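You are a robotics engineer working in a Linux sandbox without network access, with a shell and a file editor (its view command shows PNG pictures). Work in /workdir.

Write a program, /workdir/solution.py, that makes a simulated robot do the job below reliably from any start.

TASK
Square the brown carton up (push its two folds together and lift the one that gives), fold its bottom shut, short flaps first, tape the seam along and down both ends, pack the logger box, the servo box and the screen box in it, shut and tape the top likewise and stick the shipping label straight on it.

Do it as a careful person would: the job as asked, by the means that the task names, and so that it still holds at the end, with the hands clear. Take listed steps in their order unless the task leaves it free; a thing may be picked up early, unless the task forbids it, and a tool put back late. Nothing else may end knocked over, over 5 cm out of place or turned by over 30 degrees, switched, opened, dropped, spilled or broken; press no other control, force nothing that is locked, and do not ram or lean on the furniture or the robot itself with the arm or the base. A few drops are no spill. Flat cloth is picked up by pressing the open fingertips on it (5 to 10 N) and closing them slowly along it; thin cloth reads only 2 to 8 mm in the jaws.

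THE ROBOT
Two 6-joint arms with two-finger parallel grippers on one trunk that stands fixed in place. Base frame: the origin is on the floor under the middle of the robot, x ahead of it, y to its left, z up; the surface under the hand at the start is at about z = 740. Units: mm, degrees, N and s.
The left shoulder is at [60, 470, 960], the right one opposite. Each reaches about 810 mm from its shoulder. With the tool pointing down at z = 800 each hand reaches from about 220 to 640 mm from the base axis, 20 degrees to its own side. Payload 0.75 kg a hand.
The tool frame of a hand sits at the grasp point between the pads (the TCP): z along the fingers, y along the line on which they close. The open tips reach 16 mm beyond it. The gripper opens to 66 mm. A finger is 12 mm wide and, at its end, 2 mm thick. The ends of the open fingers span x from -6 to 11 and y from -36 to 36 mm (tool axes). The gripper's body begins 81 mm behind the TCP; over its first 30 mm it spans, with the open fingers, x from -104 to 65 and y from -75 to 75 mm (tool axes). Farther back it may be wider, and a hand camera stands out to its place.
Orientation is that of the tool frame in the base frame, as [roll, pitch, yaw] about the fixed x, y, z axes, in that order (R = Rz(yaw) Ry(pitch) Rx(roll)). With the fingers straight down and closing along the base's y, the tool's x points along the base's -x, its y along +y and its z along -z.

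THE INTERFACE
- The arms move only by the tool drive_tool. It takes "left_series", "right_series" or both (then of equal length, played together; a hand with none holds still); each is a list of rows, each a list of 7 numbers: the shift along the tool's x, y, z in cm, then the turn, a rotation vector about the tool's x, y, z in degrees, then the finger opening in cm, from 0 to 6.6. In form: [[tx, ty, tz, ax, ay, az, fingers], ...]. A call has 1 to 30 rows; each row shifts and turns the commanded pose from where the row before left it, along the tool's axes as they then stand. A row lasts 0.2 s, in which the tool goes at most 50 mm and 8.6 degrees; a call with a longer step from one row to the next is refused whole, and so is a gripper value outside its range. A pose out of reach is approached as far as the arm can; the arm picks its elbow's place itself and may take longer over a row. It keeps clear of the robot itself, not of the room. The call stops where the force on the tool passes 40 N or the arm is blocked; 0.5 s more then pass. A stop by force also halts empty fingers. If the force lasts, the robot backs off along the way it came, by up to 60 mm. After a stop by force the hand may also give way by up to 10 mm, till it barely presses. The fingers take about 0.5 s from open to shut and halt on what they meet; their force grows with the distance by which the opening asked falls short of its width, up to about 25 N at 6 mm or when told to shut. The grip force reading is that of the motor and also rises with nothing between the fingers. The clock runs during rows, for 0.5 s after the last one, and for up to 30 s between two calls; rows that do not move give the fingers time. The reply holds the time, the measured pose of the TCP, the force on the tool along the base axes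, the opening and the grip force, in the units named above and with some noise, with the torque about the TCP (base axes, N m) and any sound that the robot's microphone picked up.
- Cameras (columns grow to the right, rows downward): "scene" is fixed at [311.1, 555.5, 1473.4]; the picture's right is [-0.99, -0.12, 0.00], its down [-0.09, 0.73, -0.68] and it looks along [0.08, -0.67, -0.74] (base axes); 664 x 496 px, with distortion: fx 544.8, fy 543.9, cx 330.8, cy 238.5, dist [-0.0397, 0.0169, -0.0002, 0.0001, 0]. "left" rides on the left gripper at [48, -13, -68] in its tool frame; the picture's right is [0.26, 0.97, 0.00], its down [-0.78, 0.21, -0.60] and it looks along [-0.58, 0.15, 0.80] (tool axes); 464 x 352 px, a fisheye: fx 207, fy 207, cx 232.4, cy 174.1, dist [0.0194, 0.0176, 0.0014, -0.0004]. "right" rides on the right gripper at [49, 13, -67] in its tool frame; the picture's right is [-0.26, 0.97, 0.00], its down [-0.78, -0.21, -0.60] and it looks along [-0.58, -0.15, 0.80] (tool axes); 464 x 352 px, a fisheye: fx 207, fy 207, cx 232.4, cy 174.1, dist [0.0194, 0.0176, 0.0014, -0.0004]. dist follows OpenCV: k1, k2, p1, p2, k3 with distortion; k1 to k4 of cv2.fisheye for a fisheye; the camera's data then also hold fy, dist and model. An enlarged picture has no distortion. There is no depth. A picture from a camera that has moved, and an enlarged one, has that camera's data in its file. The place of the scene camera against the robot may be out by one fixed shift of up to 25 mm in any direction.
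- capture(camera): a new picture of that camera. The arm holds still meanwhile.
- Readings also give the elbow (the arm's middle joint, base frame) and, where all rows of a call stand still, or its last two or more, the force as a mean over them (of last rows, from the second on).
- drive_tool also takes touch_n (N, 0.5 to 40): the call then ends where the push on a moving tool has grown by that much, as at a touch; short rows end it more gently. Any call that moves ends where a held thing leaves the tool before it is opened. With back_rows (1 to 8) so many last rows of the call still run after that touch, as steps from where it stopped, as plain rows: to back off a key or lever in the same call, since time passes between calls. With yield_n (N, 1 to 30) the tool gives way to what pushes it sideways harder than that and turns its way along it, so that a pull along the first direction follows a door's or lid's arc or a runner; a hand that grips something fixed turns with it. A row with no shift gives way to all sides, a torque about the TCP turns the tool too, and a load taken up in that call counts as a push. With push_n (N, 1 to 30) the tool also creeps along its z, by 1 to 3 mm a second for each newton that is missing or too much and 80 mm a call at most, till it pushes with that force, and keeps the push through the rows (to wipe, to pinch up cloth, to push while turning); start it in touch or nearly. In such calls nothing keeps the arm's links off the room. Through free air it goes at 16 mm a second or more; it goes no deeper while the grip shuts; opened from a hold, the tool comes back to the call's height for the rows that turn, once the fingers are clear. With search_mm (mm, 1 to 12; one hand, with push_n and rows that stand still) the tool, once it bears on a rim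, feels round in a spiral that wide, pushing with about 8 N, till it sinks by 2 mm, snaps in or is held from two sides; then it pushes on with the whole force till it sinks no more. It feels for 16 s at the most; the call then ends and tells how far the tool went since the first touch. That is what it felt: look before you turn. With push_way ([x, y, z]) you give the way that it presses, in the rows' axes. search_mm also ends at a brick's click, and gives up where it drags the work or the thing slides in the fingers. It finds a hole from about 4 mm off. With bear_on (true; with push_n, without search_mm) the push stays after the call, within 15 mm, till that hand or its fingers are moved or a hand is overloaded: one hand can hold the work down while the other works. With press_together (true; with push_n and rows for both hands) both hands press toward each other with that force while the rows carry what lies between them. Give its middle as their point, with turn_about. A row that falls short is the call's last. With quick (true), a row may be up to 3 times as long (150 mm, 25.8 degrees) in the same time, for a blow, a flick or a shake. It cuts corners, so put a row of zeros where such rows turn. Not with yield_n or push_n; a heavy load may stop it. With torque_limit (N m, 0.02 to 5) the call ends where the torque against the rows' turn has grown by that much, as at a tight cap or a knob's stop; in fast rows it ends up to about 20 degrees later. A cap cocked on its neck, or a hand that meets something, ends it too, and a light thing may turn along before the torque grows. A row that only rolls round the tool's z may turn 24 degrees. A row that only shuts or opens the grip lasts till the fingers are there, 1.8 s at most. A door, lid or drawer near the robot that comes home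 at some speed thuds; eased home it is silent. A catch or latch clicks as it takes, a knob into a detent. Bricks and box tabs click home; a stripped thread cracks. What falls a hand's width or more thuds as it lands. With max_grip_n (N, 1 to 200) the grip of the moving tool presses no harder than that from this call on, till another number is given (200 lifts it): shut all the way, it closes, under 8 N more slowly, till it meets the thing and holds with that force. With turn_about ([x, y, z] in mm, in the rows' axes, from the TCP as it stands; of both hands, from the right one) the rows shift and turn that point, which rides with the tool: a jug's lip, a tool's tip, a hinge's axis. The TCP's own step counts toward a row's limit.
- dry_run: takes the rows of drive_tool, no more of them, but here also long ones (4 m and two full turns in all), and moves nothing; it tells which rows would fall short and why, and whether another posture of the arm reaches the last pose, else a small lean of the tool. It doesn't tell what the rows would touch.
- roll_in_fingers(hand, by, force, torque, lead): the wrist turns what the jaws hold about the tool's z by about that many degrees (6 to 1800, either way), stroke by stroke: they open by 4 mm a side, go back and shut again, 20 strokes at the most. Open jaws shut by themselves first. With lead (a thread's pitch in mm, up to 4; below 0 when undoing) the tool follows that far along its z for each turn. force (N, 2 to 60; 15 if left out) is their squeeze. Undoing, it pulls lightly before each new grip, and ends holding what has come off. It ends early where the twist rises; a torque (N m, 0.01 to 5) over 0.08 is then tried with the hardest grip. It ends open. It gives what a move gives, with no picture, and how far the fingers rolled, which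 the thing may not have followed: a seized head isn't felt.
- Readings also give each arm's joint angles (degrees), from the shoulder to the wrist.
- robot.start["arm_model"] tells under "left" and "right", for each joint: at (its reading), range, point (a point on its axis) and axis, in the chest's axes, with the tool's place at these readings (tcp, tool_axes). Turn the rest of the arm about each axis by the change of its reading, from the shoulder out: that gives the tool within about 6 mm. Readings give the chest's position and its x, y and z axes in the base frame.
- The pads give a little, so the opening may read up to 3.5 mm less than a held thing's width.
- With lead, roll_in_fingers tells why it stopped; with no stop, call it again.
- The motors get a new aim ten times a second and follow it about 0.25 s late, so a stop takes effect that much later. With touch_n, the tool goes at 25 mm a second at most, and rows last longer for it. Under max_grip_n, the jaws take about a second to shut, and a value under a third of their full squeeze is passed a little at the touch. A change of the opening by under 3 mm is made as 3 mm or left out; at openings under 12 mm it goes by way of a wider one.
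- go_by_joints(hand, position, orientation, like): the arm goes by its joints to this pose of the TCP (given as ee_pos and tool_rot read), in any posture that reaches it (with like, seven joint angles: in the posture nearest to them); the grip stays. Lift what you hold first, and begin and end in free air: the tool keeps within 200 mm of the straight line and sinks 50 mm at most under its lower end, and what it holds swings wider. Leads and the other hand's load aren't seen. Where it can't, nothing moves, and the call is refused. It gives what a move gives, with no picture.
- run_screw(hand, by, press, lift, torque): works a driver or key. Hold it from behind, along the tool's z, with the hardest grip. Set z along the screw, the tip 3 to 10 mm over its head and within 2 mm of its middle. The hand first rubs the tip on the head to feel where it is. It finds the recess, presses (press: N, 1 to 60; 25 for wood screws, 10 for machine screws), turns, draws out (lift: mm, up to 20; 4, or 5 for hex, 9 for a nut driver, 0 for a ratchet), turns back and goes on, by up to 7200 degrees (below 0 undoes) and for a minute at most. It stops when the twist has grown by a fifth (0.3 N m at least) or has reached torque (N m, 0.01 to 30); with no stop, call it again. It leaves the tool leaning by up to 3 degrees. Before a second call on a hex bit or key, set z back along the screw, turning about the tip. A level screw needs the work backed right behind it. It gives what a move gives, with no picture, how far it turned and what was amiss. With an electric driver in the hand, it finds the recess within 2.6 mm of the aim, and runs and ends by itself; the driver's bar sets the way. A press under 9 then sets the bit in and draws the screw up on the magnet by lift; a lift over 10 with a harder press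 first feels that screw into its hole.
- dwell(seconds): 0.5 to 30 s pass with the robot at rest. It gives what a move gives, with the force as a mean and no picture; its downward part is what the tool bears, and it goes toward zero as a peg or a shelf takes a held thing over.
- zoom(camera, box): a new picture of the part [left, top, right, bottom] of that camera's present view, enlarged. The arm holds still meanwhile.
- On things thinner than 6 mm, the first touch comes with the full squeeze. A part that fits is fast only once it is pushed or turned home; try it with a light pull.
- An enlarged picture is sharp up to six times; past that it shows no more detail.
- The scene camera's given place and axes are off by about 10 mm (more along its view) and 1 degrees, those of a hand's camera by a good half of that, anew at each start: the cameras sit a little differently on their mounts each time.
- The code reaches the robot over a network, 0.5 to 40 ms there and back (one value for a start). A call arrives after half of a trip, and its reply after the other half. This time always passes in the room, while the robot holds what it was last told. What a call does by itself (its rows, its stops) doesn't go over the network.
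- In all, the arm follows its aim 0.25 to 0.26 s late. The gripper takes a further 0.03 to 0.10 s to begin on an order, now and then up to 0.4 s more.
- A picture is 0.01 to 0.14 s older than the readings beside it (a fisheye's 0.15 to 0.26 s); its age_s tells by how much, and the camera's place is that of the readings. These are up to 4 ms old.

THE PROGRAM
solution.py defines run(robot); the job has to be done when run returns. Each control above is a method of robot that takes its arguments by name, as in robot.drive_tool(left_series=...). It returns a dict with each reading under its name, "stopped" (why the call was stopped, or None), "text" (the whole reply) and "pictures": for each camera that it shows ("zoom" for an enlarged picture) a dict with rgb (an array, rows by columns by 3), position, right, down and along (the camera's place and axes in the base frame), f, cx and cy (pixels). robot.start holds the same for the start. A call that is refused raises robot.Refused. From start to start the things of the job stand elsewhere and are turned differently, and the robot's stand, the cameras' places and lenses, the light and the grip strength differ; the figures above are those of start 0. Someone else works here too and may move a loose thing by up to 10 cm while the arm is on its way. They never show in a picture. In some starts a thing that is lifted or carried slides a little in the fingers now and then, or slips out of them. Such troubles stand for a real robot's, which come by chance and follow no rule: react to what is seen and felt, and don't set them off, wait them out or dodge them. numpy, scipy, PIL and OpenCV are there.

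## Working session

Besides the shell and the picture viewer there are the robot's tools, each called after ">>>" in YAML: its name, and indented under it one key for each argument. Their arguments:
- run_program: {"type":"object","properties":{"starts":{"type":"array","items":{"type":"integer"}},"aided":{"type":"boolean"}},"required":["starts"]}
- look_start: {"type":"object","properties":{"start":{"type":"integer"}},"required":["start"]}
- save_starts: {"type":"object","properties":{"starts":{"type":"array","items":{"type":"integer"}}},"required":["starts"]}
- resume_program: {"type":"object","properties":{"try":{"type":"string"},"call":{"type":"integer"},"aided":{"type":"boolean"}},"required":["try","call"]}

Start 0 reads:
clock: 0.0
left_ee_pos: [283.6, 51.3, 1063.6]
left_tool_rot: [179.1, -0.6, 179.8]
left_contact_force: [-1.2, 0.0, -0.2]
left_moment: [0.0, -0.06, -0.01]
left_finger_gap: 66.0
left_grasp_force: 0.2
left_joint angles: [61.9, 25.8, 0.0, 52.8, 0.1, 102.4, 61.6]
left_elbow: [147.1, 308.0, 1204.0]
right_ee_pos: [352.8, -222.4, 976.0]
right_tool_rot: [-179.4, -0.6, -179.8]
right_contact_force: [0.6, -0.1, -0.3]
right_moment: [0.03, 0.01, 0.0]
right_finger_gap: 66.0
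right_grasp_force: 0.1
right_joint angles: [40.2, 7.0, 0.0, 97.4, 0.0, 76.4, 40.0]
right_elbow: [132.9, -408.2, 1250.1]
chest position: [-0.1, -0.1, 959.9]
chest axes: [[1.0, 0.0004, 0.0], [-0.0004, 1.0, 0.0], [0.0, 0.0, 1.0]]
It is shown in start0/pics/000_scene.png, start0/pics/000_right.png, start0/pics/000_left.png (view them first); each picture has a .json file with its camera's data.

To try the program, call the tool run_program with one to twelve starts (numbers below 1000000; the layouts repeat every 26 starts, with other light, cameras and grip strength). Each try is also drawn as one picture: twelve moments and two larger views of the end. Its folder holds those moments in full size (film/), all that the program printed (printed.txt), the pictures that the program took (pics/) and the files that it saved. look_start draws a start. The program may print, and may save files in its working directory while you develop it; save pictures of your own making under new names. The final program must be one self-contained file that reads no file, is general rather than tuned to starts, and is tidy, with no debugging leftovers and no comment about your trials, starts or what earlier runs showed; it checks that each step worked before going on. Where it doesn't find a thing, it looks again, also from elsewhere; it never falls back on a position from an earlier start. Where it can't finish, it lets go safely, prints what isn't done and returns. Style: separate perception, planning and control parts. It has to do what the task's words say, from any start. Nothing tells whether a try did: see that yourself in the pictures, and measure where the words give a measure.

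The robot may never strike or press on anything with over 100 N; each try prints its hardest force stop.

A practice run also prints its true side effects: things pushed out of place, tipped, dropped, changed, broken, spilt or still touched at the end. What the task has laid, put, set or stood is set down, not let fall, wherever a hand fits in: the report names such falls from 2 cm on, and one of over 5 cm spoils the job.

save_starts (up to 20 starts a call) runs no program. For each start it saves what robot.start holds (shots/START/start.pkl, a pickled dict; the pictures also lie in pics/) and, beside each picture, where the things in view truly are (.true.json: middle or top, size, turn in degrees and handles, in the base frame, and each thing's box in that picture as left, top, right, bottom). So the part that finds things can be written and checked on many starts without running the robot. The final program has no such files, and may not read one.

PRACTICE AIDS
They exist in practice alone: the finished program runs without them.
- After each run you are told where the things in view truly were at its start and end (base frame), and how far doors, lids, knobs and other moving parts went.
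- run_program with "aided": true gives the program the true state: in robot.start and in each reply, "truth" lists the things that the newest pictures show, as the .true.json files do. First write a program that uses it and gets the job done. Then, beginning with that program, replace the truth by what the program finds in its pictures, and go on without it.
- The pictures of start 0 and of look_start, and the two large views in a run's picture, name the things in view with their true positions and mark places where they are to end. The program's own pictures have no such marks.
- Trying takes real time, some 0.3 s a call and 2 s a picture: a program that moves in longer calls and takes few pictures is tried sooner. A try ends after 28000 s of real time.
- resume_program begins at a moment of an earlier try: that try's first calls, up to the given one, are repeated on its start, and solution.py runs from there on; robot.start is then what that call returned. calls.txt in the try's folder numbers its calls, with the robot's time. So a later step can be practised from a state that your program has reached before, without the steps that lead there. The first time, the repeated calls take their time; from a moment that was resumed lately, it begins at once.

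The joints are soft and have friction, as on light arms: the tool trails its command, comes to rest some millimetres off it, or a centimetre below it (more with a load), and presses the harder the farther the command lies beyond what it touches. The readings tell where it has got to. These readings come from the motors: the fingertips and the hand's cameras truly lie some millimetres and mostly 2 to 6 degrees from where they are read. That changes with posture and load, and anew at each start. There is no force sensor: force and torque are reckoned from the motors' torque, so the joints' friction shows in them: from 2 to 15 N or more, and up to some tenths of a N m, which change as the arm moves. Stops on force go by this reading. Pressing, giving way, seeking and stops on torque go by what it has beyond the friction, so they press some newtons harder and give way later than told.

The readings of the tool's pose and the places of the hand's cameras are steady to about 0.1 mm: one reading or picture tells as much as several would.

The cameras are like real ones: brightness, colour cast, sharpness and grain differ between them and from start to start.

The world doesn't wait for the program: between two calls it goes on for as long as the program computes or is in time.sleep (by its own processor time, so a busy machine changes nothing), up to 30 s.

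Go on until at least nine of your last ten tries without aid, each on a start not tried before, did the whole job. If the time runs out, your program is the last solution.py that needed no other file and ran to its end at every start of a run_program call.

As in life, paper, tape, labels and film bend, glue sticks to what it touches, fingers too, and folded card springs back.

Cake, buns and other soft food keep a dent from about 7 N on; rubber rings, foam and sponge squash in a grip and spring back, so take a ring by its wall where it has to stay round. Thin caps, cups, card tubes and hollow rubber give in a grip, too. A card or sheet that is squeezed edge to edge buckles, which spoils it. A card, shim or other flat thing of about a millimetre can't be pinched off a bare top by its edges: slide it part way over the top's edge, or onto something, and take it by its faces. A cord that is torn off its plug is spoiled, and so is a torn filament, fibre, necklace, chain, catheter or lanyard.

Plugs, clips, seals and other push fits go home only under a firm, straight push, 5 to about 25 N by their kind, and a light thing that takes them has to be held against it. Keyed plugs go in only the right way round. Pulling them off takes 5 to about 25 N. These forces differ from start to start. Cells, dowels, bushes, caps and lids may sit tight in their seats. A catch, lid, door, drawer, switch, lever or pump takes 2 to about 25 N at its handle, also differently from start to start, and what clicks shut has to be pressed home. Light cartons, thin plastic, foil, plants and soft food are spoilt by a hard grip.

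```bash
cd /workdir; ls -laR . | head -50; cat start0/pics/*.json; nproc; free -g; python3 -V
```

```text
.:
total 16
drwxr-xr-x  4 agent agent 4096 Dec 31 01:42 .
drwxr-xr-x 22 root  root  4096 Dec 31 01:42 ..
drwxr-xr-x  2 agent agent 4096 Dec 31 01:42 pics
drwxr-xr-x  3 agent agent 4096 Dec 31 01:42 start0

./pics:
total 8
drwxr-xr-x 2 agent agent 4096 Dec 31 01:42 .
drwxr-xr-x 4 agent agent 4096 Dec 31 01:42 ..

./start0:
total 12
drwxr-xr-x 3 agent agent 4096 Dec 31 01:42 .
drwxr-xr-x 4 agent agent 4096 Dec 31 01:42 ..
drwxr-xr-x 2 agent agent 4096 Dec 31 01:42 pics

./start0/pics:
total 1004
drwxr-xr-x 2 agent agent   4096 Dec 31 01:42 .
drwxr-xr-x 3 agent agent   4096 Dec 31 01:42 ..
-rw-r--r-- 1 agent agent    269 Jan  1  1970 000_left.json
-rw-r--r-- 1 agent agent 253720 Jan  1  1970 000_left.png
-rw-r--r-- 1 agent agent    274 Jan  1  1970 000_right.json
-rw-r--r-- 1 agent agent 220949 Jan  1  1970 000_right.png
-rw-r--r-- 1 agent agent    276 Jan  1  1970 000_scene.json
-rw-r--r-- 1 agent agent 530518 Jan  1  1970 000_scene.png
{"position": [235.5, 38.3, 1131.8], "right": [-0.2518, 0.9676, 0.0196], "down": [0.782, 0.1915, 0.593], "along": [0.5702, 0.1647, -0.8049], "f": 207.0, "cx": 232.4, "cy": 174.1, "fy": 207.0, "dist": [0.0194, 0.0176, 0.0014, -0.0004], "model": "fisheye", "age_s": 0.195}{"position": [305.4, -208.6, 1043.2], "right": [0.2524, 0.9675, -0.0102], "down": [0.7825, -0.1979, 0.5904], "along": [0.5692, -0.157, -0.8071], "f": 207.0, "cx": 232.4, "cy": 174.1, "fy": 207.0, "dist": [0.0194, 0.0176, 0.0014, -0.0004], "model": "fisheye", "age_s": 0.212}{"position": [311.1, 555.5, 1473.4], "right": [-0.9923, -0.1242, 0.0], "down": [-0.0914, 0.7297, -0.6777], "along": [0.0842, -0.6724, -0.7354], "f": 544.8, "cx": 330.8, "cy": 238.5, "fy": 543.9, "dist":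 [-0.0397, 0.0169, -0.0002, 0.0001, 0], "model": "radial", "age_s": 0.016}2
               total        used        free      shared  buff/cache   available
Mem:               3           0           3           0           0           3
Swap:              0           0           0
Python 3.13.15
```

View /workdir/start0/pics/000_scene.png

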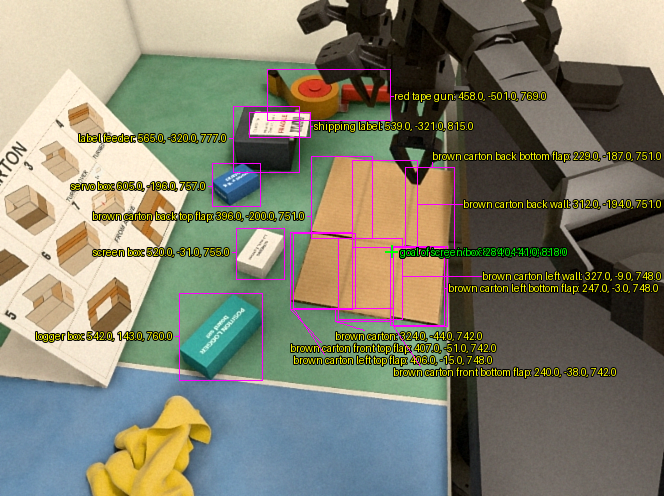

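View /workdir/start0/pics/000_right.png

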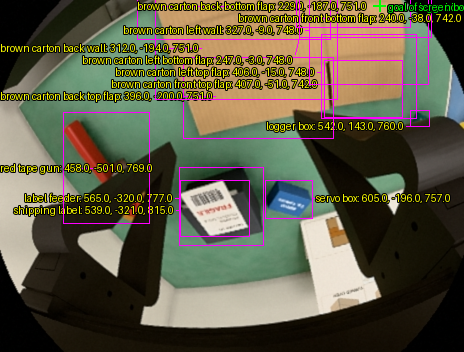

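View /workdir/start0/pics/000_left.png

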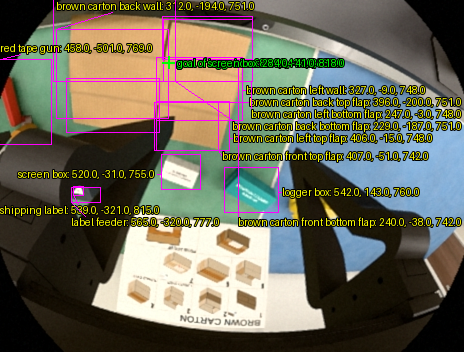

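>>> save_starts:
  starts: [0,1,2,3,4,5,6,7,8,9,10,11,12,13,14,15,16,17,18,19]

```text
shots/0: start.pkl, pics/000_scene.true.json, pics/000_right.true.json, pics/000_left.true.json
shots/1: start.pkl, pics/000_scene.true.json, pics/000_right.true.json, pics/000_left.true.json
shots/2: start.pkl, pics/000_scene.true.json, pics/000_right.true.json, pics/000_left.true.json
shots/3: start.pkl, pics/000_scene.true.json, pics/000_right.true.json, pics/000_left.true.json
shots/4: start.pkl, pics/000_scene.true.json, pics/000_right.true.json, pics/000_left.true.json
shots/5: start.pkl, pics/000_scene.true.json, pics/000_right.true.json, pics/000_left.true.json
shots/6: start.pkl, pics/000_scene.true.json, pics/000_right.true.json, pics/000_left.true.json
shots/7: start.pkl, pics/000_scene.true.json, pics/000_right.true.json, pics/000_left.true.json
shots/8: start.pkl, pics/000_scene.true.json, pics/000_right.true.json, pics/000_left.true.json
shots/9: start.pkl, pics/000_scene.true.json, pics/000_right.true.json, pics/000_left.true.json
shots/10: start.pkl, pics/000_scene.true.json, pics/000_right.true.json, pics/000_left.true.json
shots/11: start.pkl, pics/000_scene.true.json, pics/000_right.true.json, pics/000_left.true.json
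shots/12: start.pkl, pics/000_scene.true.json, pics/000_right.true.json, pics/000_left.true.json
shots/13: start.pkl, pics/000_scene.true.json, pics/000_right.true.json, pics/000_left.true.json
shots/14: start.pkl, pics/000_scene.true.json, pics/000_right.true.json, pics/000_left.true.json
shots/15: start.pkl, pics/000_scene.true.json, pics/000_right.true.json, pics/000_left.true.json
shots/16: start.pkl, pics/000_scene.true.json, pics/000_right.true.json, pics/000_left.true.json
shots/17: start.pkl, pics/000_scene.true.json, pics/000_right.true.json, pics/000_left.true.json
shots/18: start.pkl, pics/000_scene.true.json, pics/000_right.true.json, pics/000_left.true.json
shots/19: start.pkl, pics/000_scene.true.json, pics/000_right.true.json, pics/000_left.true.json
```

>>> save_starts:
  starts: [20,21,22,23,24,25]

```text
shots/20: start.pkl, pics/000_scene.true.json, pics/000_right.true.json, pics/000_left.true.json
shots/21: start.pkl, pics/000_scene.true.json, pics/000_right.true.json, pics/000_left.true.json
shots/22: start.pkl, pics/000_scene.true.json, pics/000_right.true.json, pics/000_left.true.json
shots/23: start.pkl, pics/000_scene.true.json, pics/000_right.true.json, pics/000_left.true.json
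shots/24: start.pkl, pics/000_scene.true.json, pics/000_right.true.json, pics/000_left.true.json
shots/25: start.pkl, pics/000_scene.true.json, pics/000_right.true.json, pics/000_left.true.json
```

```bash
cd /workdir; ls shots/0 shots/0/pics; cat shots/0/pics/000_scene.true.json; python3 -c "
import pickle
d=pickle.load(open('shots/0/start.pkl','rb'))
for k,v in d.items():
    if k=='pictures':
        for c,p in v.items(): print(c,{a:(b if a!='rgb' else b.shape) for a,b in p.items()})
    else: print(k,repr(v))
"; pip list 2>/dev/null
```

```text
shots/0:
pics
start.pkl

shots/0/pics:
000_left.json
000_left.png
000_left.true.json
000_right.json
000_right.png
000_right.true.json
000_scene.json
000_scene.png
000_scene.true.json
{"time_s": 0.0, "things": [{"name": "brown carton", "centre": [324.0, -44.0, 742.0], "size": [220.0, 91.0, 4.0], "yaw": -94.0, "tilt": 0, "foot_top_z": [740.0, 743.0], "box": [335, 308, 393, 321]}, {"name": "logger box", "centre": [542.0, 143.0, 760.0], "size": [55.0, 120.0, 40.0], "yaw": -27.0, "tilt": 0, "foot_top_z": [740.0, 780.0], "box": [179, 293, 262, 380]}, {"name": "brown carton inside", "top": [284.0, -41.0, 818.0], "size": [208.0, 138.0], "yaw": -94.0}, {"name": "servo box", "centre": [605.0, -196.0, 757.0], "size": [50.0, 75.0, 34.0], "yaw": 141.0, "tilt": 0, "foot_top_z": [740.0, 774.0], "box": [212, 163, 260, 206]}, {"name": "screen box", "centre": [520.0, -31.0, 755.0], "size": [80.0, 50.0, 30.0], "yaw": 75.0, "tilt": 0, "foot_top_z": [740.0, 770.0], "box": [236, 228, 284, 279]}, {"name": "shipping label", "centre": [539.0, -321.0, 815.0], "size": [76.0, 114.0, 0.0], "yaw": -87.0, "tilt": 0, "foot_top_z": [814.0, 816.0], "box": [249, 112, 310, 137]}, {"name": "brown carton back top flap", "centre": [396.0, -200.0, 751.0], "handles":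 [[426.0, -202.0, 751.0]], "moves": "turns", "axis": [0.08, 1.0, 0.0], "pivot": [358.0, -197.0, 751.0], "now": 0.0, "shut_open": [90.0, 0.0], "box": [311, 156, 372, 238]}, {"name": "brown carton back wall", "centre": [312.0, -194.0, 751.0], "moves": "turns", "axis": [-1.0, 0.08, 0.0], "pivot": [304.0, -303.0, 749.0], "now": 178.0, "shut_open": [90.0, 0.0], "box": [352, 160, 417, 247]}, {"name": "brown carton back bottom flap", "centre": [229.0, -187.0, 751.0], "handles": [[196.0, -220.0, 751.0]], "moves": "turns", "axis": [-0.08, -1.0, 0.0], "pivot": [267.0, -190.0, 751.0], "now": 0.0, "shut_open": [90.0, 0.0], "box": [405, 167, 454, 252]}, {"name": "brown carton front top flap", "centre": [407.0, -51.0, 742.0], "handles": [[437.0, -53.0, 742.0]], "moves": "turns", "axis": [-0.08, -1.0, 0.0], "pivot": [369.0, -48.0, 742.0], "now": 0.0, "shut_open": [90.0, 0.0], "box": [290, 232, 352, 309]}, {"name": "label feeder", "centre": [565.0, -320.0, 777.0], "size": [120.0, 118.0, 75.0], "yaw": -87.0, "tilt": 0, "foot_top_z": [740.0, 815.0], "box": [233, 106, 299, 172]}, {"name": "brown carton left top flap", "centre": [406.0, -15.0, 748.0], "handles": [[436.0, -18.0, 748.0]], "moves": "turns", "axis": [0.08, 1.0, -0.03], "pivot": [368.0, -12.0, 748.0], "now": 0.0, "shut_open": [90.0, 0.0], "box": [293, 233, 355, 308]}, {"name": "brown carton left wall", "centre": [327.0, -9.0, 748.0], "moves": "turns", "axis": [-1.0, 0.08, 0.0], "pivot": [321.0, -84.0, 749.0], "now": 2.0, "shut_open": [90.0, 0.0], "box": [338, 238, 402, 319]}, {"name": "brown carton front bottom flap", "centre": [240.0, -38.0, 742.0], "handles": [[213.0, 0.0, 742.0]], "moves": "turns", "axis": [0.08, 1.0, 0.0], "pivot": [278.0, -41.0, 742.0], "now": 0.0, "shut_open": [90.0, 0.0], "box": [393, 246, 447, 326]}, {"name":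 "brown carton left bottom flap", "centre": [247.0, -3.0, 748.0], "handles": [[215.0, -25.0, 749.0]], "moves": "turns", "axis": [-0.08, -1.0, 0.03], "pivot": [285.0, -6.0, 748.0], "now": 0.0, "shut_open": [90.0, 0.0], "box": [390, 247, 444, 325]}, {"name": "red tape gun", "centre": [458.0, -501.0, 769.0], "size": [307.0, 125.0, 58.0], "yaw": 3.0, "tilt": 0, "foot_top_z": [740.0, 798.0], "handles": [[366.0, -523.0, 769.0]], "box": [267, 69, 390, 120]}]}stopped None
text 'clock: 0.0\nleft_ee_pos: [283.6, 51.3, 1063.6]\nleft_tool_rot: [179.1, -0.6, 179.8]\nleft_contact_force: [-1.2, 0.0, -0.2]\nleft_moment: [0.0, -0.06, -0.01]\nleft_finger_gap: 66.0\nleft_grasp_force: 0.2\nleft_joint angles: [61.9, 25.8, 0.0, 52.8, 0.1, 102.4, 61.6]\nleft_elbow: [147.1, 308.0, 1204.0]\nright_ee_pos: [352.8, -222.4, 976.0]\nright_tool_rot: [-179.4, -0.6, -179.8]\nright_contact_force: [0.6, -0.1, -0.3]\nright_moment: [0.03, 0.01, 0.0]\nright_finger_gap: 66.0\nright_grasp_force: 0.1\nright_joint angles: [40.2, 7.0, 0.0, 97.4, 0.0, 76.4, 40.0]\nright_elbow: [132.9, -408.2, 1250.1]\nchest position: [-0.1, -0.1, 959.9]\nchest axes: [[1.0, 0.0004, 0.0], [-0.0004, 1.0, 0.0], [0.0, 0.0, 1.0]]'
clock 0.0
left_ee_pos [283.6, 51.3, 1063.6]
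left_tool_rot [179.1, -0.6, 179.8]
left_contact_force [-1.2, 0.0, -0.2]
left_moment [0.0, -0.06, -0.01]
left_finger_gap 66.0
left_grasp_force 0.2
left_joint angles [61.9, 25.8, 0.0, 52.8, 0.1, 102.4, 61.6]
left_elbow [147.1, 308.0, 1204.0]
right_ee_pos [352.8, -222.4, 976.0]
right_tool_rot [-179.4, -0.6, -179.8]
right_contact_force [0.6, -0.1, -0.3]
right_moment [0.03, 0.01, 0.0]
right_finger_gap 66.0
right_grasp_force 0.1
right_joint angles [40.2, 7.0, 0.0, 97.4, 0.0, 76.4, 40.0]
right_elbow [132.9, -408.2, 1250.1]
chest position [-0.1, -0.1, 959.9]
chest axes [[1.0, 0.0004, 0.0], [-0.0004, 1.0, 0.0], [0.0, 0.0, 1.0]]
scene {'position': array([ 311.1,  555.5, 1473.4]), 'right': array([-0.9923, -0.1242,  0.    ]), 'down': array([-0.0914,  0.7297, -0.6777]), 'along': array([ 0.0842, -0.6724, -0.7354]), 'f': 544.8, 'cx': 330.8, 'cy': 238.5, 'fy': 543.9, 'dist': array([-0.0397,  0.0169, -0.0002,  0.0001,  0.    ]), 'model': 'radial', 'age_s': 0.016, 'rgb': (496, 664, 3)}
right {'position': array([ 305.4, -208.6, 1043.2]), 'right': array([ 0.2524,  0.9675, -0.0102]), 'down': array([ 0.7825, -0.1979,  0.5904]), 'along': array([ 0.5692, -0.157 , -0.8071]), 'f': 207.0, 'cx': 232.4, 'cy': 174.1, 'fy': 207.0, 'dist': array([ 0.0194,  0.0176,  0.0014, -0.0004]), 'model': 'fisheye', 'age_s': 0.212, 'rgb': (352, 464, 3)}
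left {'position': array([ 235.5,   38.3, 1131.8]), 'right': array([-0.2518,  0.9676,  0.0196]), 'down': array([0.782 , 0.1915, 0.593 ]), 'along': array([ 0.5702,  0.1647, -0.8049]), 'f': 207.0, 'cx': 232.4, 'cy': 174.1, 'fy': 207.0, 'dist': array([ 0.0194,  0.0176,  0.0014, -0.0004]), 'model': 'fisheye', 'age_s': 0.195, 'rgb': (352, 464, 3)}
arm_model {'left': {'at': [61.88, 25.83, 0.0, 52.8, 0.1, 102.44, 61.6], 'range': [[-175.0, 175.0], [-104.0, 70.0], [0.0, 0.0], [2.0, 178.0], [-175.0, 175.0], [-105.0, 126.0], [-175.0, 175.0]], 'point': [[60.0, 470.0, -48.1], [60.0, 470.0, 0.0], [60.0, 470.0, 0.0], [146.9, 307.4, 244.1], [239.3, 134.5, 283.5], [285.5, 48.1, 303.2], [284.4, 49.7, 198.5]], 'axis': [[0.0, 0.0, -1.0], [0.8819, 0.4714, 0.0], [0.0, 0.0, 0.0], [0.8819, 0.4714, 0.0], [-0.4621, 0.8646, -0.1972], [0.8821, 0.4711, -0.0018], [0.0103, -0.0156, 0.9998]], 'slides': [False, False, False, False, False, False, False], 'tcp': [283.5, 51.2, 103.5], 'tool_axes': [[-0.9999, 0.0044, 0.0096], [0.0045, 0.9999, 0.0156], [-0.0095, 0.0156, -0.9998]]}, 'right': {'at': [40.23, 7.02, 0.0, 97.41, 0.0, 76.44, 39.99], 'range': [[-175.0, 175.0], [-104.0, 70.0], [0.0, 0.0], [2.0, 178.0], [-175.0, 175.0], [-105.0, 126.0], [-175.0, 175.0]], 'point': [[60.0, -470.0, -48.0], [60.0, -470.0, 0.0], [60.0, -470.0, 0.0], [133.1, -408.2, 290.5], [281.0, -283.1, 240.6], [354.9, -220.5, 215.7], [353.7, -221.6, 111.0]], 'axis': [[0.0, 0.0, 1.0], [-0.6458, 0.7635, 0.0], [0.0, 0.0, 0.0], [-0.6458, 0.7635, 0.0], [0.7394, 0.6254, -0.2492], [-0.6458, 0.7635, 0.0001], [-0.0117, -0.0098, -0.9999]], 'slides': [False, False, False, False, False, False, False], 'tcp': [352.7, -222.5, 16.0], 'tool_axes': [[-0.9999, -0.0032, 0.0109], [-0.0033, 0.9999, -0.0098], [-0.0109, -0.0098, -0.9999]]}}
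```

View /workdir/shots/0/pics/000_scene.png

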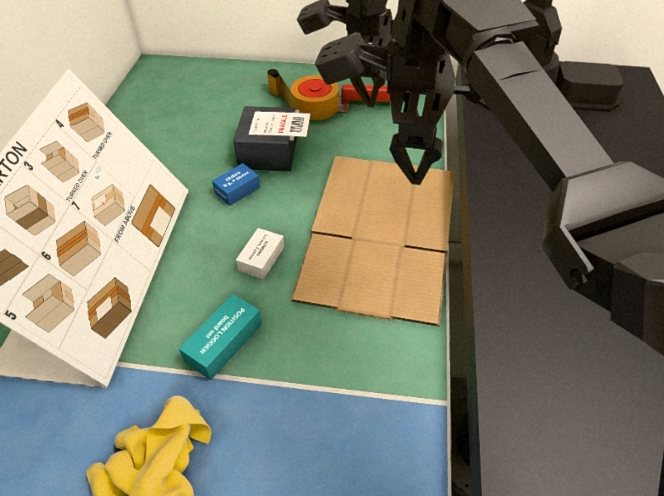

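```bash
cd /workdir; mkdir -p tmp; python3 -c "
from PIL import Image, ImageDraw
for part,rng in enumerate([range(0,12),range(12,26)]):
    W=Image.new('RGB',(498*4,372*4))
    for k,i in enumerate(rng):
        im=Image.open(f'shots/{i}/pics/000_scene.png').resize((498,372))
        ImageDraw.Draw(im).text((5,5),str(i),fill=(255,0,0))
        W.paste(im,(k%4*498,k//4*372))
    W.save(f'tmp/all{part}.png')
"
python3 - <<'E'
import json,pickle
for i in range(26):
    T={}
    for c in ['left','right','scene']:
        for t in json.load(open(f'/workdir/shots/{i}/pics/000_{c}.true.json'))['things']: T[t['name']]=t
    d=pickle.load(open(f'/workdir/shots/{i}/start.pkl','rb'))
    s=f'{i} '
    for n in ['brown carton','logger box','servo box','screen box','shipping label','label feeder','red tape gun']:
        if n in T:
            t=T[n]; s+=f"{n.split()[-2][:3]}{[int(v) for v in t['centre']]}{int(t['yaw'])} "
    print(s)
    print('    ',[ (n,T[n].get('size')) for n in T if 'size' in T[n]] if i<4 else '', d['scene']['position'], d['left_ee_pos'],d['right_ee_pos'], d['chest position'])
E
```

```text
0 bro[324, -44, 742]-94 log[542, 143, 760]-27 ser[605, -196, 757]141 scr[520, -31, 755]75 shi[539, -321, 815]-87 lab[565, -320, 777]-87 tap[458, -501, 769]3 Traceback (most recent call last):
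  File "<stdin>", line 12, in <module>
KeyError: 'scene'
```

View /workdir/tmp/all0.png

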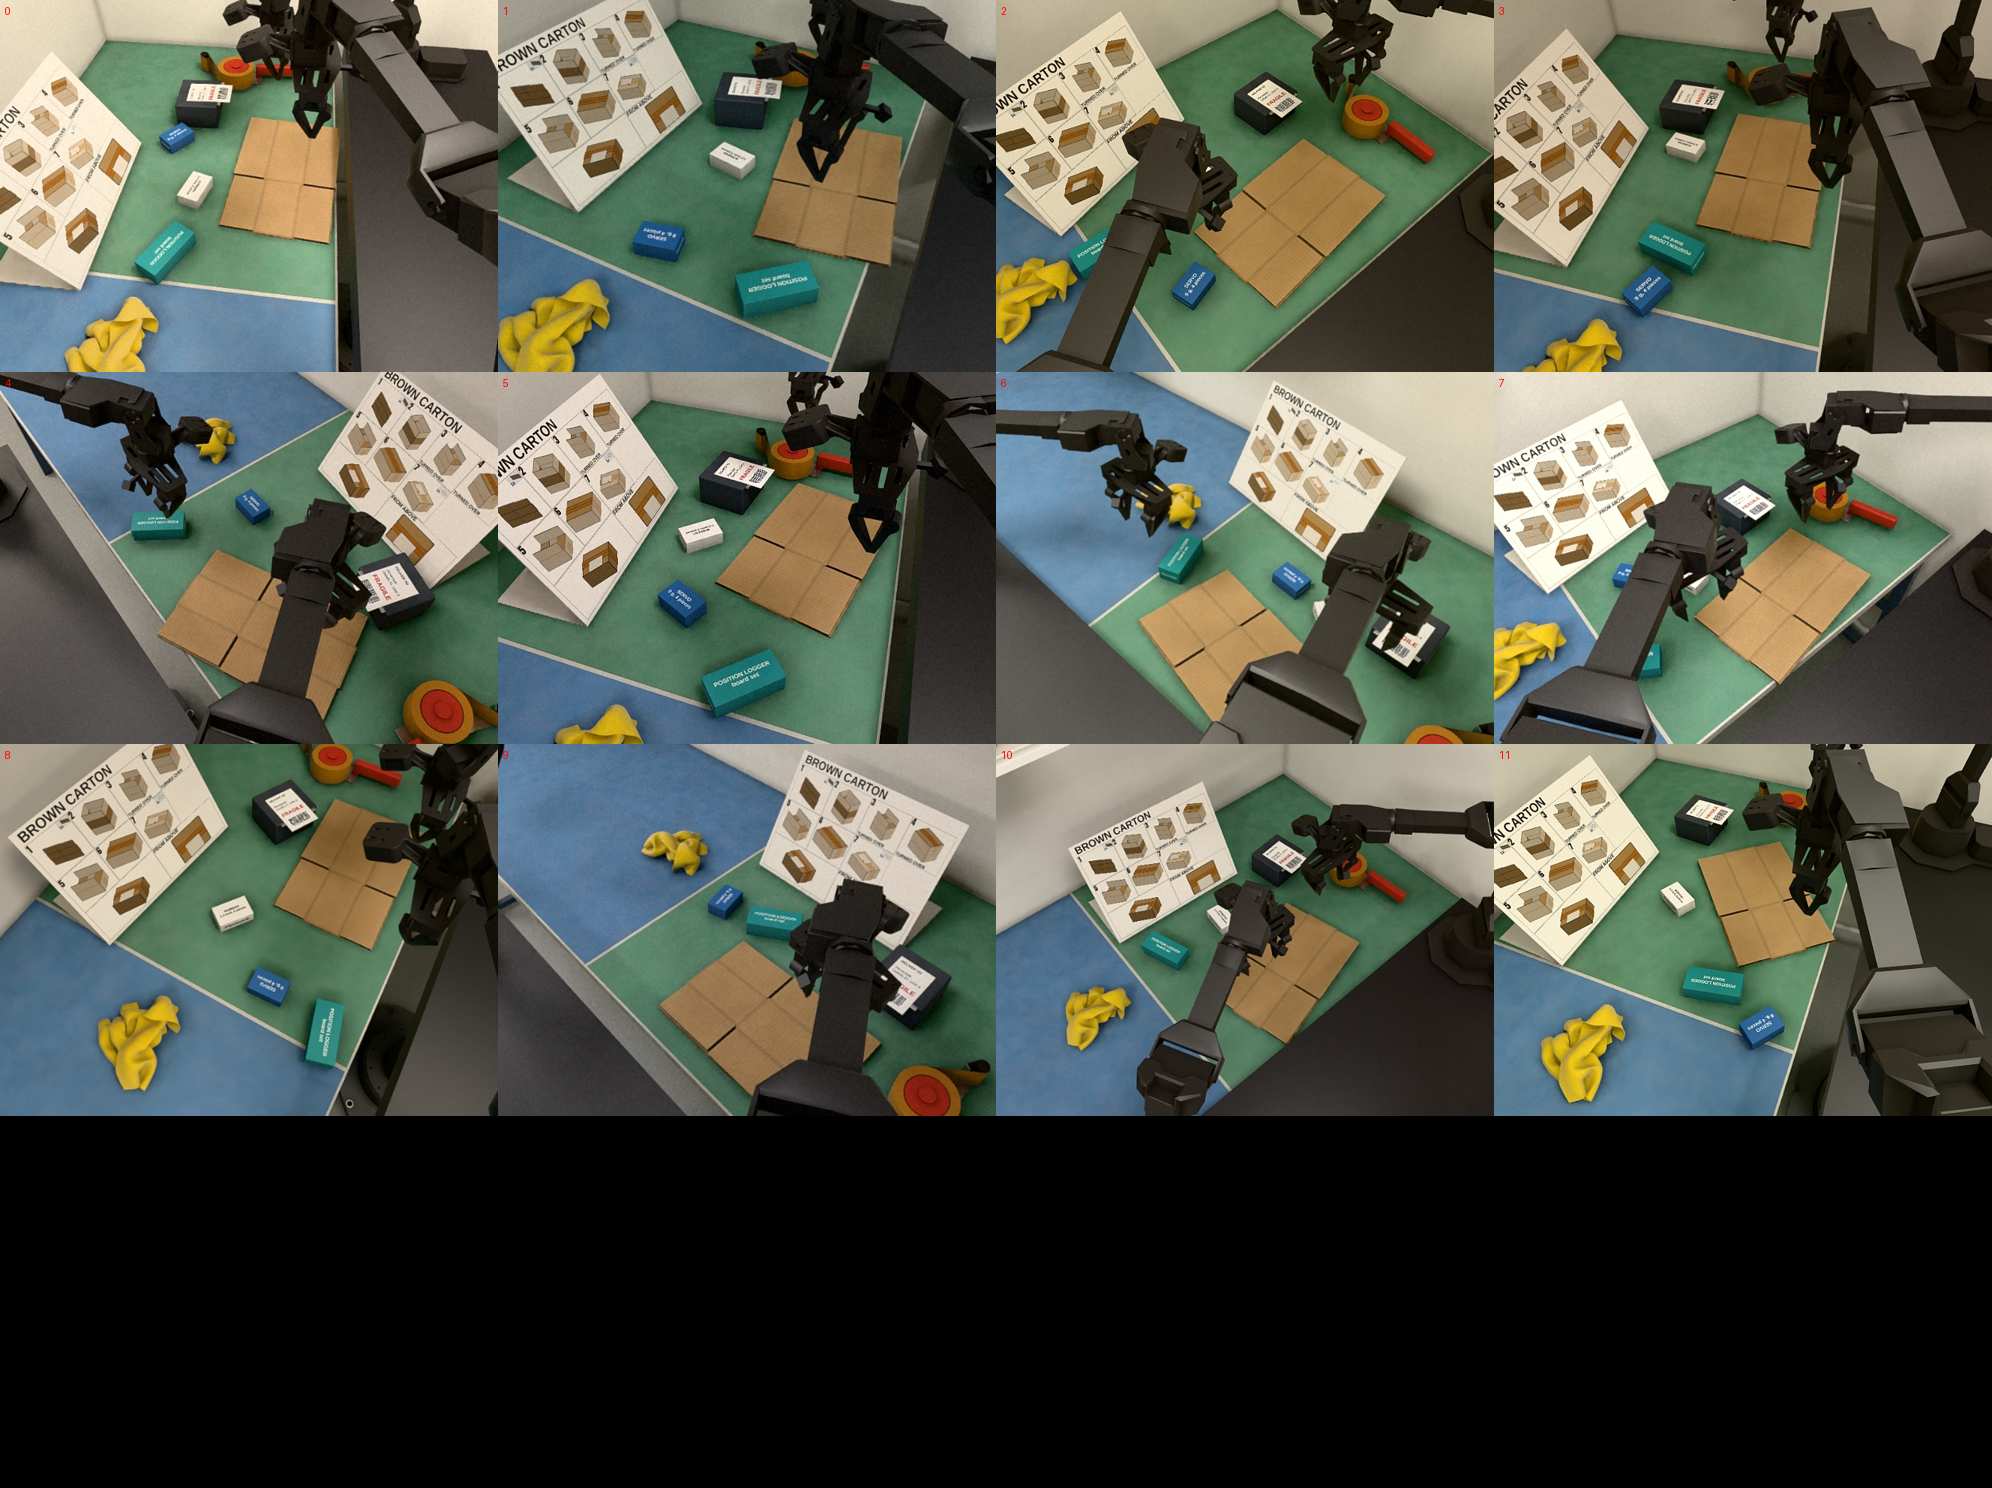

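```bash
cd /workdir; python3 - <<'E'
import json,pickle
for i in range(26):
    T={}
    for c in ['left','right','scene']:
        for t in json.load(open(f'/workdir/shots/{i}/pics/000_{c}.true.json'))['things']: T[t['name']]=t
    d=pickle.load(open(f'/workdir/shots/{i}/start.pkl','rb'))
    s=f'{i} '
    for n in ['brown carton','logger box','servo box','screen box','shipping label','label feeder','red tape gun']:
        if n in T:
            t=T[n]; s+=f"{n.split()[-2][:3]}{[int(v) for v in t['centre']]}{int(t['yaw'])} ".replace(', ',',')
    print(s)
    if i<3: print('    ',[ (n,T[n].get('size')) for n in T if 'size' in T[n]])
    print('     ', d['pictures']['scene']['position'], d['left_ee_pos'],d['right_ee_pos'], T['brown carton back wall']['now'] if 'brown carton back wall' in T else None)
E
```

```text
0 bro[324,-44,742]-94 log[542,143,760]-27 ser[605,-196,757]141 scr[520,-31,755]75 shi[539,-321,815]-87 lab[565,-320,777]-87 tap[458,-501,769]3 
     [('brown carton', [220.0, 91.0, 4.0]), ('logger box', [55.0, 120.0, 40.0]), ('brown carton inside', [208.0, 138.0]), ('servo box', [50.0, 75.0, 34.0]), ('screen box', [80.0, 50.0, 30.0]), ('shipping label', [76.0, 114.0, 0.0]), ('label feeder', [120.0, 118.0, 75.0]), ('red tape gun', [307.0, 125.0, 58.0])]
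      [ 311.1  555.5 1473.4] [283.6, 51.3, 1063.6] [352.8, -222.4, 976.0] 178.0
1 bro[347,-39,742]-81 log[364,184,760]-50 ser[584,179,757]-78 scr[569,-72,755]-10 shi[603,-262,815]-72 lab[628,-254,777]-72 tap[548,-480,769]13 
     [('brown carton', [220.0, 91.0, 4.0]), ('logger box', [55.0, 120.0, 40.0]), ('brown carton inside', [208.0, 138.0]), ('servo box', [50.0, 75.0, 34.0]), ('screen box', [80.0, 50.0, 30.0]), ('shipping label', [76.0, 114.0, 0.0]), ('label feeder', [120.0, 118.0, 75.0]), ('red tape gun', [307.0, 125.0, 58.0])]
      [ 227.5  611.7 1376.2] [332.2, 118.8, 990.2] [444.2, -246.6, 976.5] 178.0
2 bro[377,-108,742]-84 log[562,185,760]179 ser[381,85,757]-163 scr[584,-85,755]-15 shi[630,-346,815]-84 lab[656,-343,777]-84 tap[432,-519,769]-2 
     [('brown carton', [220.0, 91.0, 4.0]), ('logger box', [55.0, 120.0, 40.0]), ('brown carton inside', [208.0, 138.0]), ('servo box', [50.0, 75.0, 34.0]), ('screen box', [80.0, 50.0, 30.0]), ('shipping label', [76.0, 114.0, 0.0]), ('red tape gun', [307.0, 125.0, 58.0]), ('label feeder', [120.0, 118.0, 75.0])]
      [  31.4  239.2 1585.9] [339.2, 96.9, 1031.2] [388.2, -274.8, 1065.9] 178.0
3 bro[415,-155,742]-90 log[556,28,760]-103 ser[569,125,757]154 scr[627,-256,755]-9 shi[630,-380,815]-90 lab[656,-380,777]-90 tap[449,-546,769]10 
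      [ 302.4  453.6 1469.6] [288.2, 7.1, 1046.6] [420.1, -353.5, 1000.3] 178.0
4 bro[371,-70,742]-66 log[365,207,760]55 ser[574,119,757]179 scr[638,-90,755]-134 shi[626,-242,815]-108 lab[651,-249,777]-108 tap[497,-474,769]-11 
      [ 152.5 -415.2 1566.1] [339.3, 93.8, 975.7] [412.8, -226.3, 972.0] 178.0
5 bro[393,-117,742]-103 log[413,154,760]134 ser[567,37,757]65 scr[604,-144,755]43 shi[562,-310,815]-98 lab[588,-313,777]-98 tap[451,-471,769]-3 
      [ 308.9  510.8 1394.2] [284.2, 49.4, 1042.3] [439.8, -307.2, 971.2] 178.0
6 log[458,80,760]-72 ser[581,-155,757]-5 scr[552,-281,755]-129 shi[580,-430,815]-90 lab[606,-430,777]-90 tap[385,-601,769]3 
      [  -2.5 -519.7 1598.7] [348.6, 48.0, 976.6] [405.8, -401.8, 1006.1] 178.0
7 bro[371,-67,742]-81 log[454,226,760]148 ser[647,112,757]126 scr[565,6,755]-163 shi[628,-236,815]-84 lab[654,-233,777]-84 tap[498,-458,769]16 
      [   9.7  313.6 1527.3] [334.2, 113.1, 1009.1] [375.8, -180.7, 1008.8] 178.0
8 bro[423,-112,742]-89 log[317,213,760]15 ser[456,180,757]-87 scr[608,67,755]-126 shi[612,-223,815]-118 lab[635,-235,777]-118 
      [ 347.3  454.5 1587.7] [277.3, 81.3, 1052.8] [326.5, -132.6, 1024.1] 178.0
9 log[611,29,760]-148 ser[583,161,757]103 scr[674,-129,755]-108 shi[630,-280,815]-90 lab[656,-280,777]-90 tap[449,-446,769]10 
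      [  61.4 -453.3 1564.3] [350.8, 686.1, 1022.0] [394.6, -266.1, 995.8] 178.0
10 bro[343,-50,742]-76 log[610,100,760]110 ser[591,-210,757]-102 scr[599,-87,755]175 shi[621,-350,815]-83 lab[647,-347,777]-83 tap[454,-506,769]3 
      [-107.9  395.2 1871.6] [284.8, 44.0, 1056.4] [350.8, -225.7, 1031.3] 178.0
11 bro[395,-150,742]-51 log[448,79,760]-79 ser[322,131,757]-38 scr[634,-120,755]149 shi[669,-407,815]-95 tap[442,-580,769]2 
      [ 249.5  451.6 1484.2] [286.2, 36.3, 1065.3] [347.6, -306.4, 1048.8] 178.0
12 log[338,125,760]-104 ser[603,108,757]-154 scr[590,-15,755]-20 shi[566,-303,815]-71 lab[590,-295,777]-71 tap[493,-520,769]9 
      [-389.5  733.  1988. ] [275.8, 84.6, 1076.6] [382.1, -231.9, 1049.2] 178.0
13 bro[400,-186,742]-104 log[416,98,760]150 ser[609,55,757]-127 scr[640,-103,755]-38 shi[611,-282,815]-85 lab[637,-280,777]-85 tap[460,-550,769]35 
      [-135.9  951.7 1772.9] [381.3, 638.8, 1047.5] [349.3, -228.3, 1021.1] 178.0
14 log[601,-39,760]56 ser[397,181,757]-157 scr[576,-185,755]62 shi[590,-321,815]-97 lab[616,-325,777]-97 
      [  -9.  -481.2 1605.8] [331.4, 122.0, 1028.0] [309.8, -168.8, 1048.8] 178.0
15 bro[415,-55,742]-90 log[383,202,760]121 ser[609,54,757]152 scr[606,-82,755]96 shi[630,-280,815]-90 lab[656,-280,777]-90 tap[449,-446,769]10 
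      [  72.1 1158.3 1852.2] [327.6, 132.3, 1047.1] [426.0, -265.2, 1019.8] 178.0
16 bro[372,-62,742]-97 log[290,148,760]3 ser[522,178,757]8 scr[393,137,755]-15 shi[626,-237,815]-110 lab[650,-246,777]-110 
      [ 117.8  387.1 1578.8] [390.0, 147.3, 970.8] [331.5, -120.1, 1015.2] 178.0
17 bro[381,-7,742]-92 log[356,210,760]100 ser[581,150,757]-161 scr[608,-150,755]102 shi[630,-280,815]-90 lab[656,-280,777]-90 tap[449,-446,769]10 
      [  10.3  358.1 1501.4] [336.8, 103.9, 1034.5] [333.1, -115.6, 978.9] 178.0
18 bro[341,-55,742]-80 log[324,138,760]53 ser[438,222,757]-1 scr[613,-155,755]171 shi[580,-280,815]-90 
      [ 251.3  559.4 1460. ] [271.4, 98.4, 1072.8] [264.8, -115.4, 1070.5] 178.0
19 bro[415,-155,742]-90 log[391,125,760]120 ser[565,136,757]-87 scr[508,47,755]-75 shi[630,-380,815]-90 lab[656,-380,777]-90 tap[449,-546,769]10 
      [ 330.   559.5 1353.5] [279.8, 70.0, 1046.6] [352.6, -300.7, 1044.4] 178.0
20 bro[283,-27,742]-87 log[581,-31,760]-145 ser[449,152,757]-84 scr[583,135,755]21 shi[564,-253,815]-79 lab[589,-248,777]-79 
      [ 191.3  963.3 1533.3] [277.4, 80.2, 1051.2] [319.9, -150.5, 1059.8] 178.0
21 bro[294,29,742]-103 log[526,27,760]50 ser[462,-126,757]115 scr[450,213,755]-43 shi[488,-264,815]-96 lab[514,-267,777]-96 tap[468,-452,769]-15 
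      [  71.3  672.1 1320.4] [310.8, 168.1, 1059.9] [330.5, -122.5, 993.4] 178.0
22 log[370,219,760]5 ser[304,68,757]176 scr[539,197,755]-100 shi[617,-226,815]-98 lab[643,-230,777]-98 
      [-748.5 1364.2 1734.2] [362.7, 205.9, 977.5] [338.3, -98.1, 981.8] 178.0
23 bro[378,-71,742]-76 log[322,121,760]113 ser[583,-35,757]80 scr[492,116,755]35 shi[601,-243,815]-92 lab[627,-243,777]-92 tap[547,-490,769]7 
      [  92.3  869.  1497.3] [277.2, 80.6, 1079.3] [366.8, -198.9, 1014.9] 178.0
24 bro[365,-117,742]-75 log[387,172,760]98 ser[543,47,757]-124 scr[612,-81,755]-92 shi[578,-311,815]-91 lab[604,-311,777]-91 tap[418,-528,769]20 
      [ 397.   592.1 1331.5] [285.3, 41.9, 1043.2] [404.8, -304.2, 1035.5] 178.0
25 log[417,166,760]20 ser[611,165,757]10 scr[639,-165,755]-5 shi[673,-308,815]-95 tap[427,-425,769]12 
      [ 277.    50.8 1735.9] [347.4, 59.7, 1034.7] [332.9, -252.8, 1067.7] 178.0
```

```bash
cd /workdir; cat > solution.py <<'E'
def run(robot):
    print([m for m in dir(robot) if not m.startswith('_')])
    print(robot.start.keys())
    for t in robot.start.get('truth',[]): print(t)
    for box in ([0,0,300,290],[0,60,150,200],[100,0,280,140],[20,130,170,270],[120,70,280,200],[320,40,430,130],[270,80,400,180],[330,140,560,370]):
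        r=robot.zoom(camera='scene',box=box)
        print({k:(v if k!='rgb' else v.shape) for k,v in r['pictures']['zoom'].items()}, r.keys())
E
```

```text
(no output)
```

>>> run_program:
  starts: [1]
  aided: true

```text
start 1: the program ran to its end; ended at 0 s after 8 calls; force stops 0; side effects: none; picture: runs/003_start1/film.png
truly, at the start (base frame, mm): brown carton middle [347.0, -39.0, 742.0], turned -81.0 degrees; logger box middle [364.0, 184.0, 760.0], turned -50.0 degrees; brown carton inside top [308.0, -45.0, 818.0], turned -81.0 degrees; servo box middle [584.0, 179.0, 757.0], turned -78.0 degrees; screen box middle [569.0, -72.0, 755.0], turned -10.0 degrees; shipping label middle [603.0, -262.0, 815.0], turned -72.0 degrees; brown carton back top flap middle [454.0, -174.0, 751.0], turned to 0.0 degrees (shut 90.0, open 0.0); brown carton back wall middle [371.0, -187.0, 751.0], turned to 178.0 degrees (shut 90.0, open 0.0); brown carton left wall middle [342.0, -4.0, 748.0], turned to 2.0 degrees (shut 90.0, open 0.0); label feeder middle [628.0, -254.0, 777.0], turned -72.0 degrees; brown carton back bottom flap middle [288.0, -200.0, 751.0], turned to 0.0 degrees (shut 90.0, open 0.0); brown carton left top flap middle [421.0, 8.0, 748.0], turned to 0.0 degrees (shut 90.0, open 0.0); brown carton left bottom flap middle [263.0, -17.0, 748.0], turned to 0.0 degrees (shut 90.0, open 0.0); brown carton front top flap middle [430.0, -26.0, 742.0], turned to 0.0 degrees (shut 90.0, open 0.0); brown carton front bottom flap middle [265.0, -52.0, 742.0], turned to 0.0 degrees (shut 90.0, open 0.0); red tape gun middle [548.0, -480.0, 769.0], turned 13.0 degrees
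truly, at the end (base frame, mm): brown carton middle [347.0, -39.0, 742.0], turned -81.0 degrees; logger box middle [364.0, 184.0, 760.0], turned -50.0 degrees; brown carton inside top [308.0, -45.0, 818.0], turned -81.0 degrees; servo box middle [584.0, 179.0, 757.0], turned -78.0 degrees; screen box middle [569.0, -72.0, 755.0], turned -10.0 degrees; shipping label middle [603.0, -262.0, 815.0], turned -72.0 degrees; brown carton back top flap middle [454.0, -174.0, 751.0], turned to 0.0 degrees (shut 90.0, open 0.0); brown carton back wall middle [371.0, -187.0, 751.0], turned to 178.0 degrees (shut 90.0, open 0.0); brown carton left wall middle [342.0, -4.0, 748.0], turned to 2.0 degrees (shut 90.0, open 0.0); label feeder middle [628.0, -254.0, 777.0], turned -72.0 degrees; brown carton back bottom flap middle [288.0, -200.0, 751.0], turned to 0.0 degrees (shut 90.0, open 0.0); brown carton left top flap middle [421.0, 8.0, 748.0], turned to 0.0 degrees (shut 90.0, open 0.0); brown carton left bottom flap middle [263.0, -17.0, 748.0], turned to 0.0 degrees (shut 90.0, open 0.0); brown carton front top flap middle [430.0, -26.0, 742.0], turned to 0.0 degrees (shut 90.0, open 0.0); brown carton front bottom flap middle [265.0, -52.0, 742.0], turned to 0.0 degrees (shut 90.0, open 0.0); red tape gun middle [548.0, -480.0, 769.0], turned 13.0 degrees
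truly, parts that move: brown carton back top flap turns from 90 (shut) to 0 (open) degrees: 0 at the start, 0 to 0 on the way, 0 at the end; brown carton back wall turns from 90 (shut) to 0 (open) degrees: 178 at the start, 178 to 178 on the way, 178 at the end; brown carton left wall turns from 90 (shut) to 0 (open) degrees: 2 at the start, 2 to 2 on the way, 2 at the end; brown carton back bottom flap turns from 90 (shut) to 0 (open) degrees: 0 at the start, 0 to 0 on the way, 0 at the end; brown carton left top flap turns from 90 (shut) to 0 (open) degrees: 0 at the start, 0 to 0 on the way, 0 at the end; brown carton left bottom flap turns from 90 (shut) to 0 (open) degrees: 0 at the start, 0 to 0 on the way, 0 at the end; brown carton front top flap turns from 90 (shut) to 0 (open) degrees: 0 at the start, 0 to 0 on the way, 0 at the end; brown carton front bottom flap turns from 90 (shut) to 0 (open) degrees: 0 at the start, 0 to 0 on the way, 0 at the end
ion': array([ 227.5,  611.7, 1376.2]), 'right': array([-0.9102, -0.4141,  0.    ]), 'down': array([-0.2717,  0.5972, -0.7547]), 'along': array([ 0.3125, -0.687 , -0.6561]), 'f': 2273.5, 'cx': 1236.2, 'cy': 633.5, 'age_s': 0.073, 'rgb': (498, 664, 3)} dict_keys(['stopped', 'text', '3.50 times; it has an f, cx and cy of its own', 'truth', 'pictures'])
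{'position': array([ 227.5,  611.7, 1376.2]), 'right': array([-0.9102, -0.4141,  0.    ]), 'down': array([-0.2717,  0.5972, -0.7547]), 'along': array([ 0.3125, -0.687 , -0.6561]), 'f': 2270.8, 'cx': 828.5, 'cy': 843.5, 'age_s': 0.103, 'rgb': (498, 664, 3)} dict_keys(['stopped', 'text', '3.50 times; it has an f, cx and cy of its own', 'truth', 'pictures'])
{'position': array([ 227.5,  611.7, 1376.2]), 'right': array([-0.9102, -0.4141,  0.    ]), 'down': array([-0.2717,  0.5972, -0.7547]), 'along': array([ 0.3125, -0.687 , -0.6561]), 'f': 2284.4, 'cx': 1168.0, 'cy': 385.8, 'age_s': 0.123, 'rgb': (498, 664, 3)} dict_keys(['stopped', 'text', '3.52 times; it has an f, cx and cy of its own', 'truth', 'pictures'])
{'position': array([ 227.5,  611.7, 1376.2]), 'right': array([-0.9102, -0.4141,  0.    ]), 'down': array([-0.2717,  0.5972, -0.7547]), 'along': array([ 0.3125, -0.687 , -0.6561]), 'f': 2461.6, 'cx': 830.9, 'cy': 644.3, 'age_s': 0.076, 'rgb': (498, 664, 3)} dict_keys(['stopped', 'text', '3.79 times; it has an f, cx and cy of its own', 'truth', 'pictures'])
{'position': array([ 227.5,  611.7, 1376.2]), 'right': array([-0.9102, -0.4141,  0.    ]), 'down': array([-0.2717,  0.5972, -0.7547]), 'along': array([ 0.3125, -0.687 , -0.6561]), 'f': 3555.7, 'cx': 88.7, 'cy': 1094.0, 'age_s': 0.096, 'rgb': (498, 664, 3)} dict_keys(['stopped', 'text', '5.48 times; it has an f, cx and cy of its own', 'truth', 'pictures'])
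{'position': array([ 227.5,  611.7, 1376.2]), 'right': array([-0.9102, -0.4141,  0.    ]), 'down': array([-0.2717,  0.5972, -0.7547]), 'along': array([ 0.3125, -0.687 , -0.6561]), 'f': 3213.6, 'cx': 311.1, 'cy': 788.3, 'age_s': 0.116, 'rgb': (498, 664, 3)} dict_keys(['stopped', 'text', '4.95 times; it has an f, cx and cy of its own', 'truth', 'pictures'])
{'position': array([ 227.5,  611.7, 1376.2]), 'right': array([-0.9102, -0.4141,  0.    ]), 'down': array([-0.2717,  0.5972, -0.7547]), 'along': array([ 0.3125, -0.687 , -0.6561]), 'f': 1394.4, 'cx': 84.9, 'cy': 213.1, 'age_s': 0.069, 'rgb': (498, 664, 3)} dict_keys(['stopped', 'text', '2.15 times; it has an f, cx and cy of its own', 'truth', 'pictures'])
```

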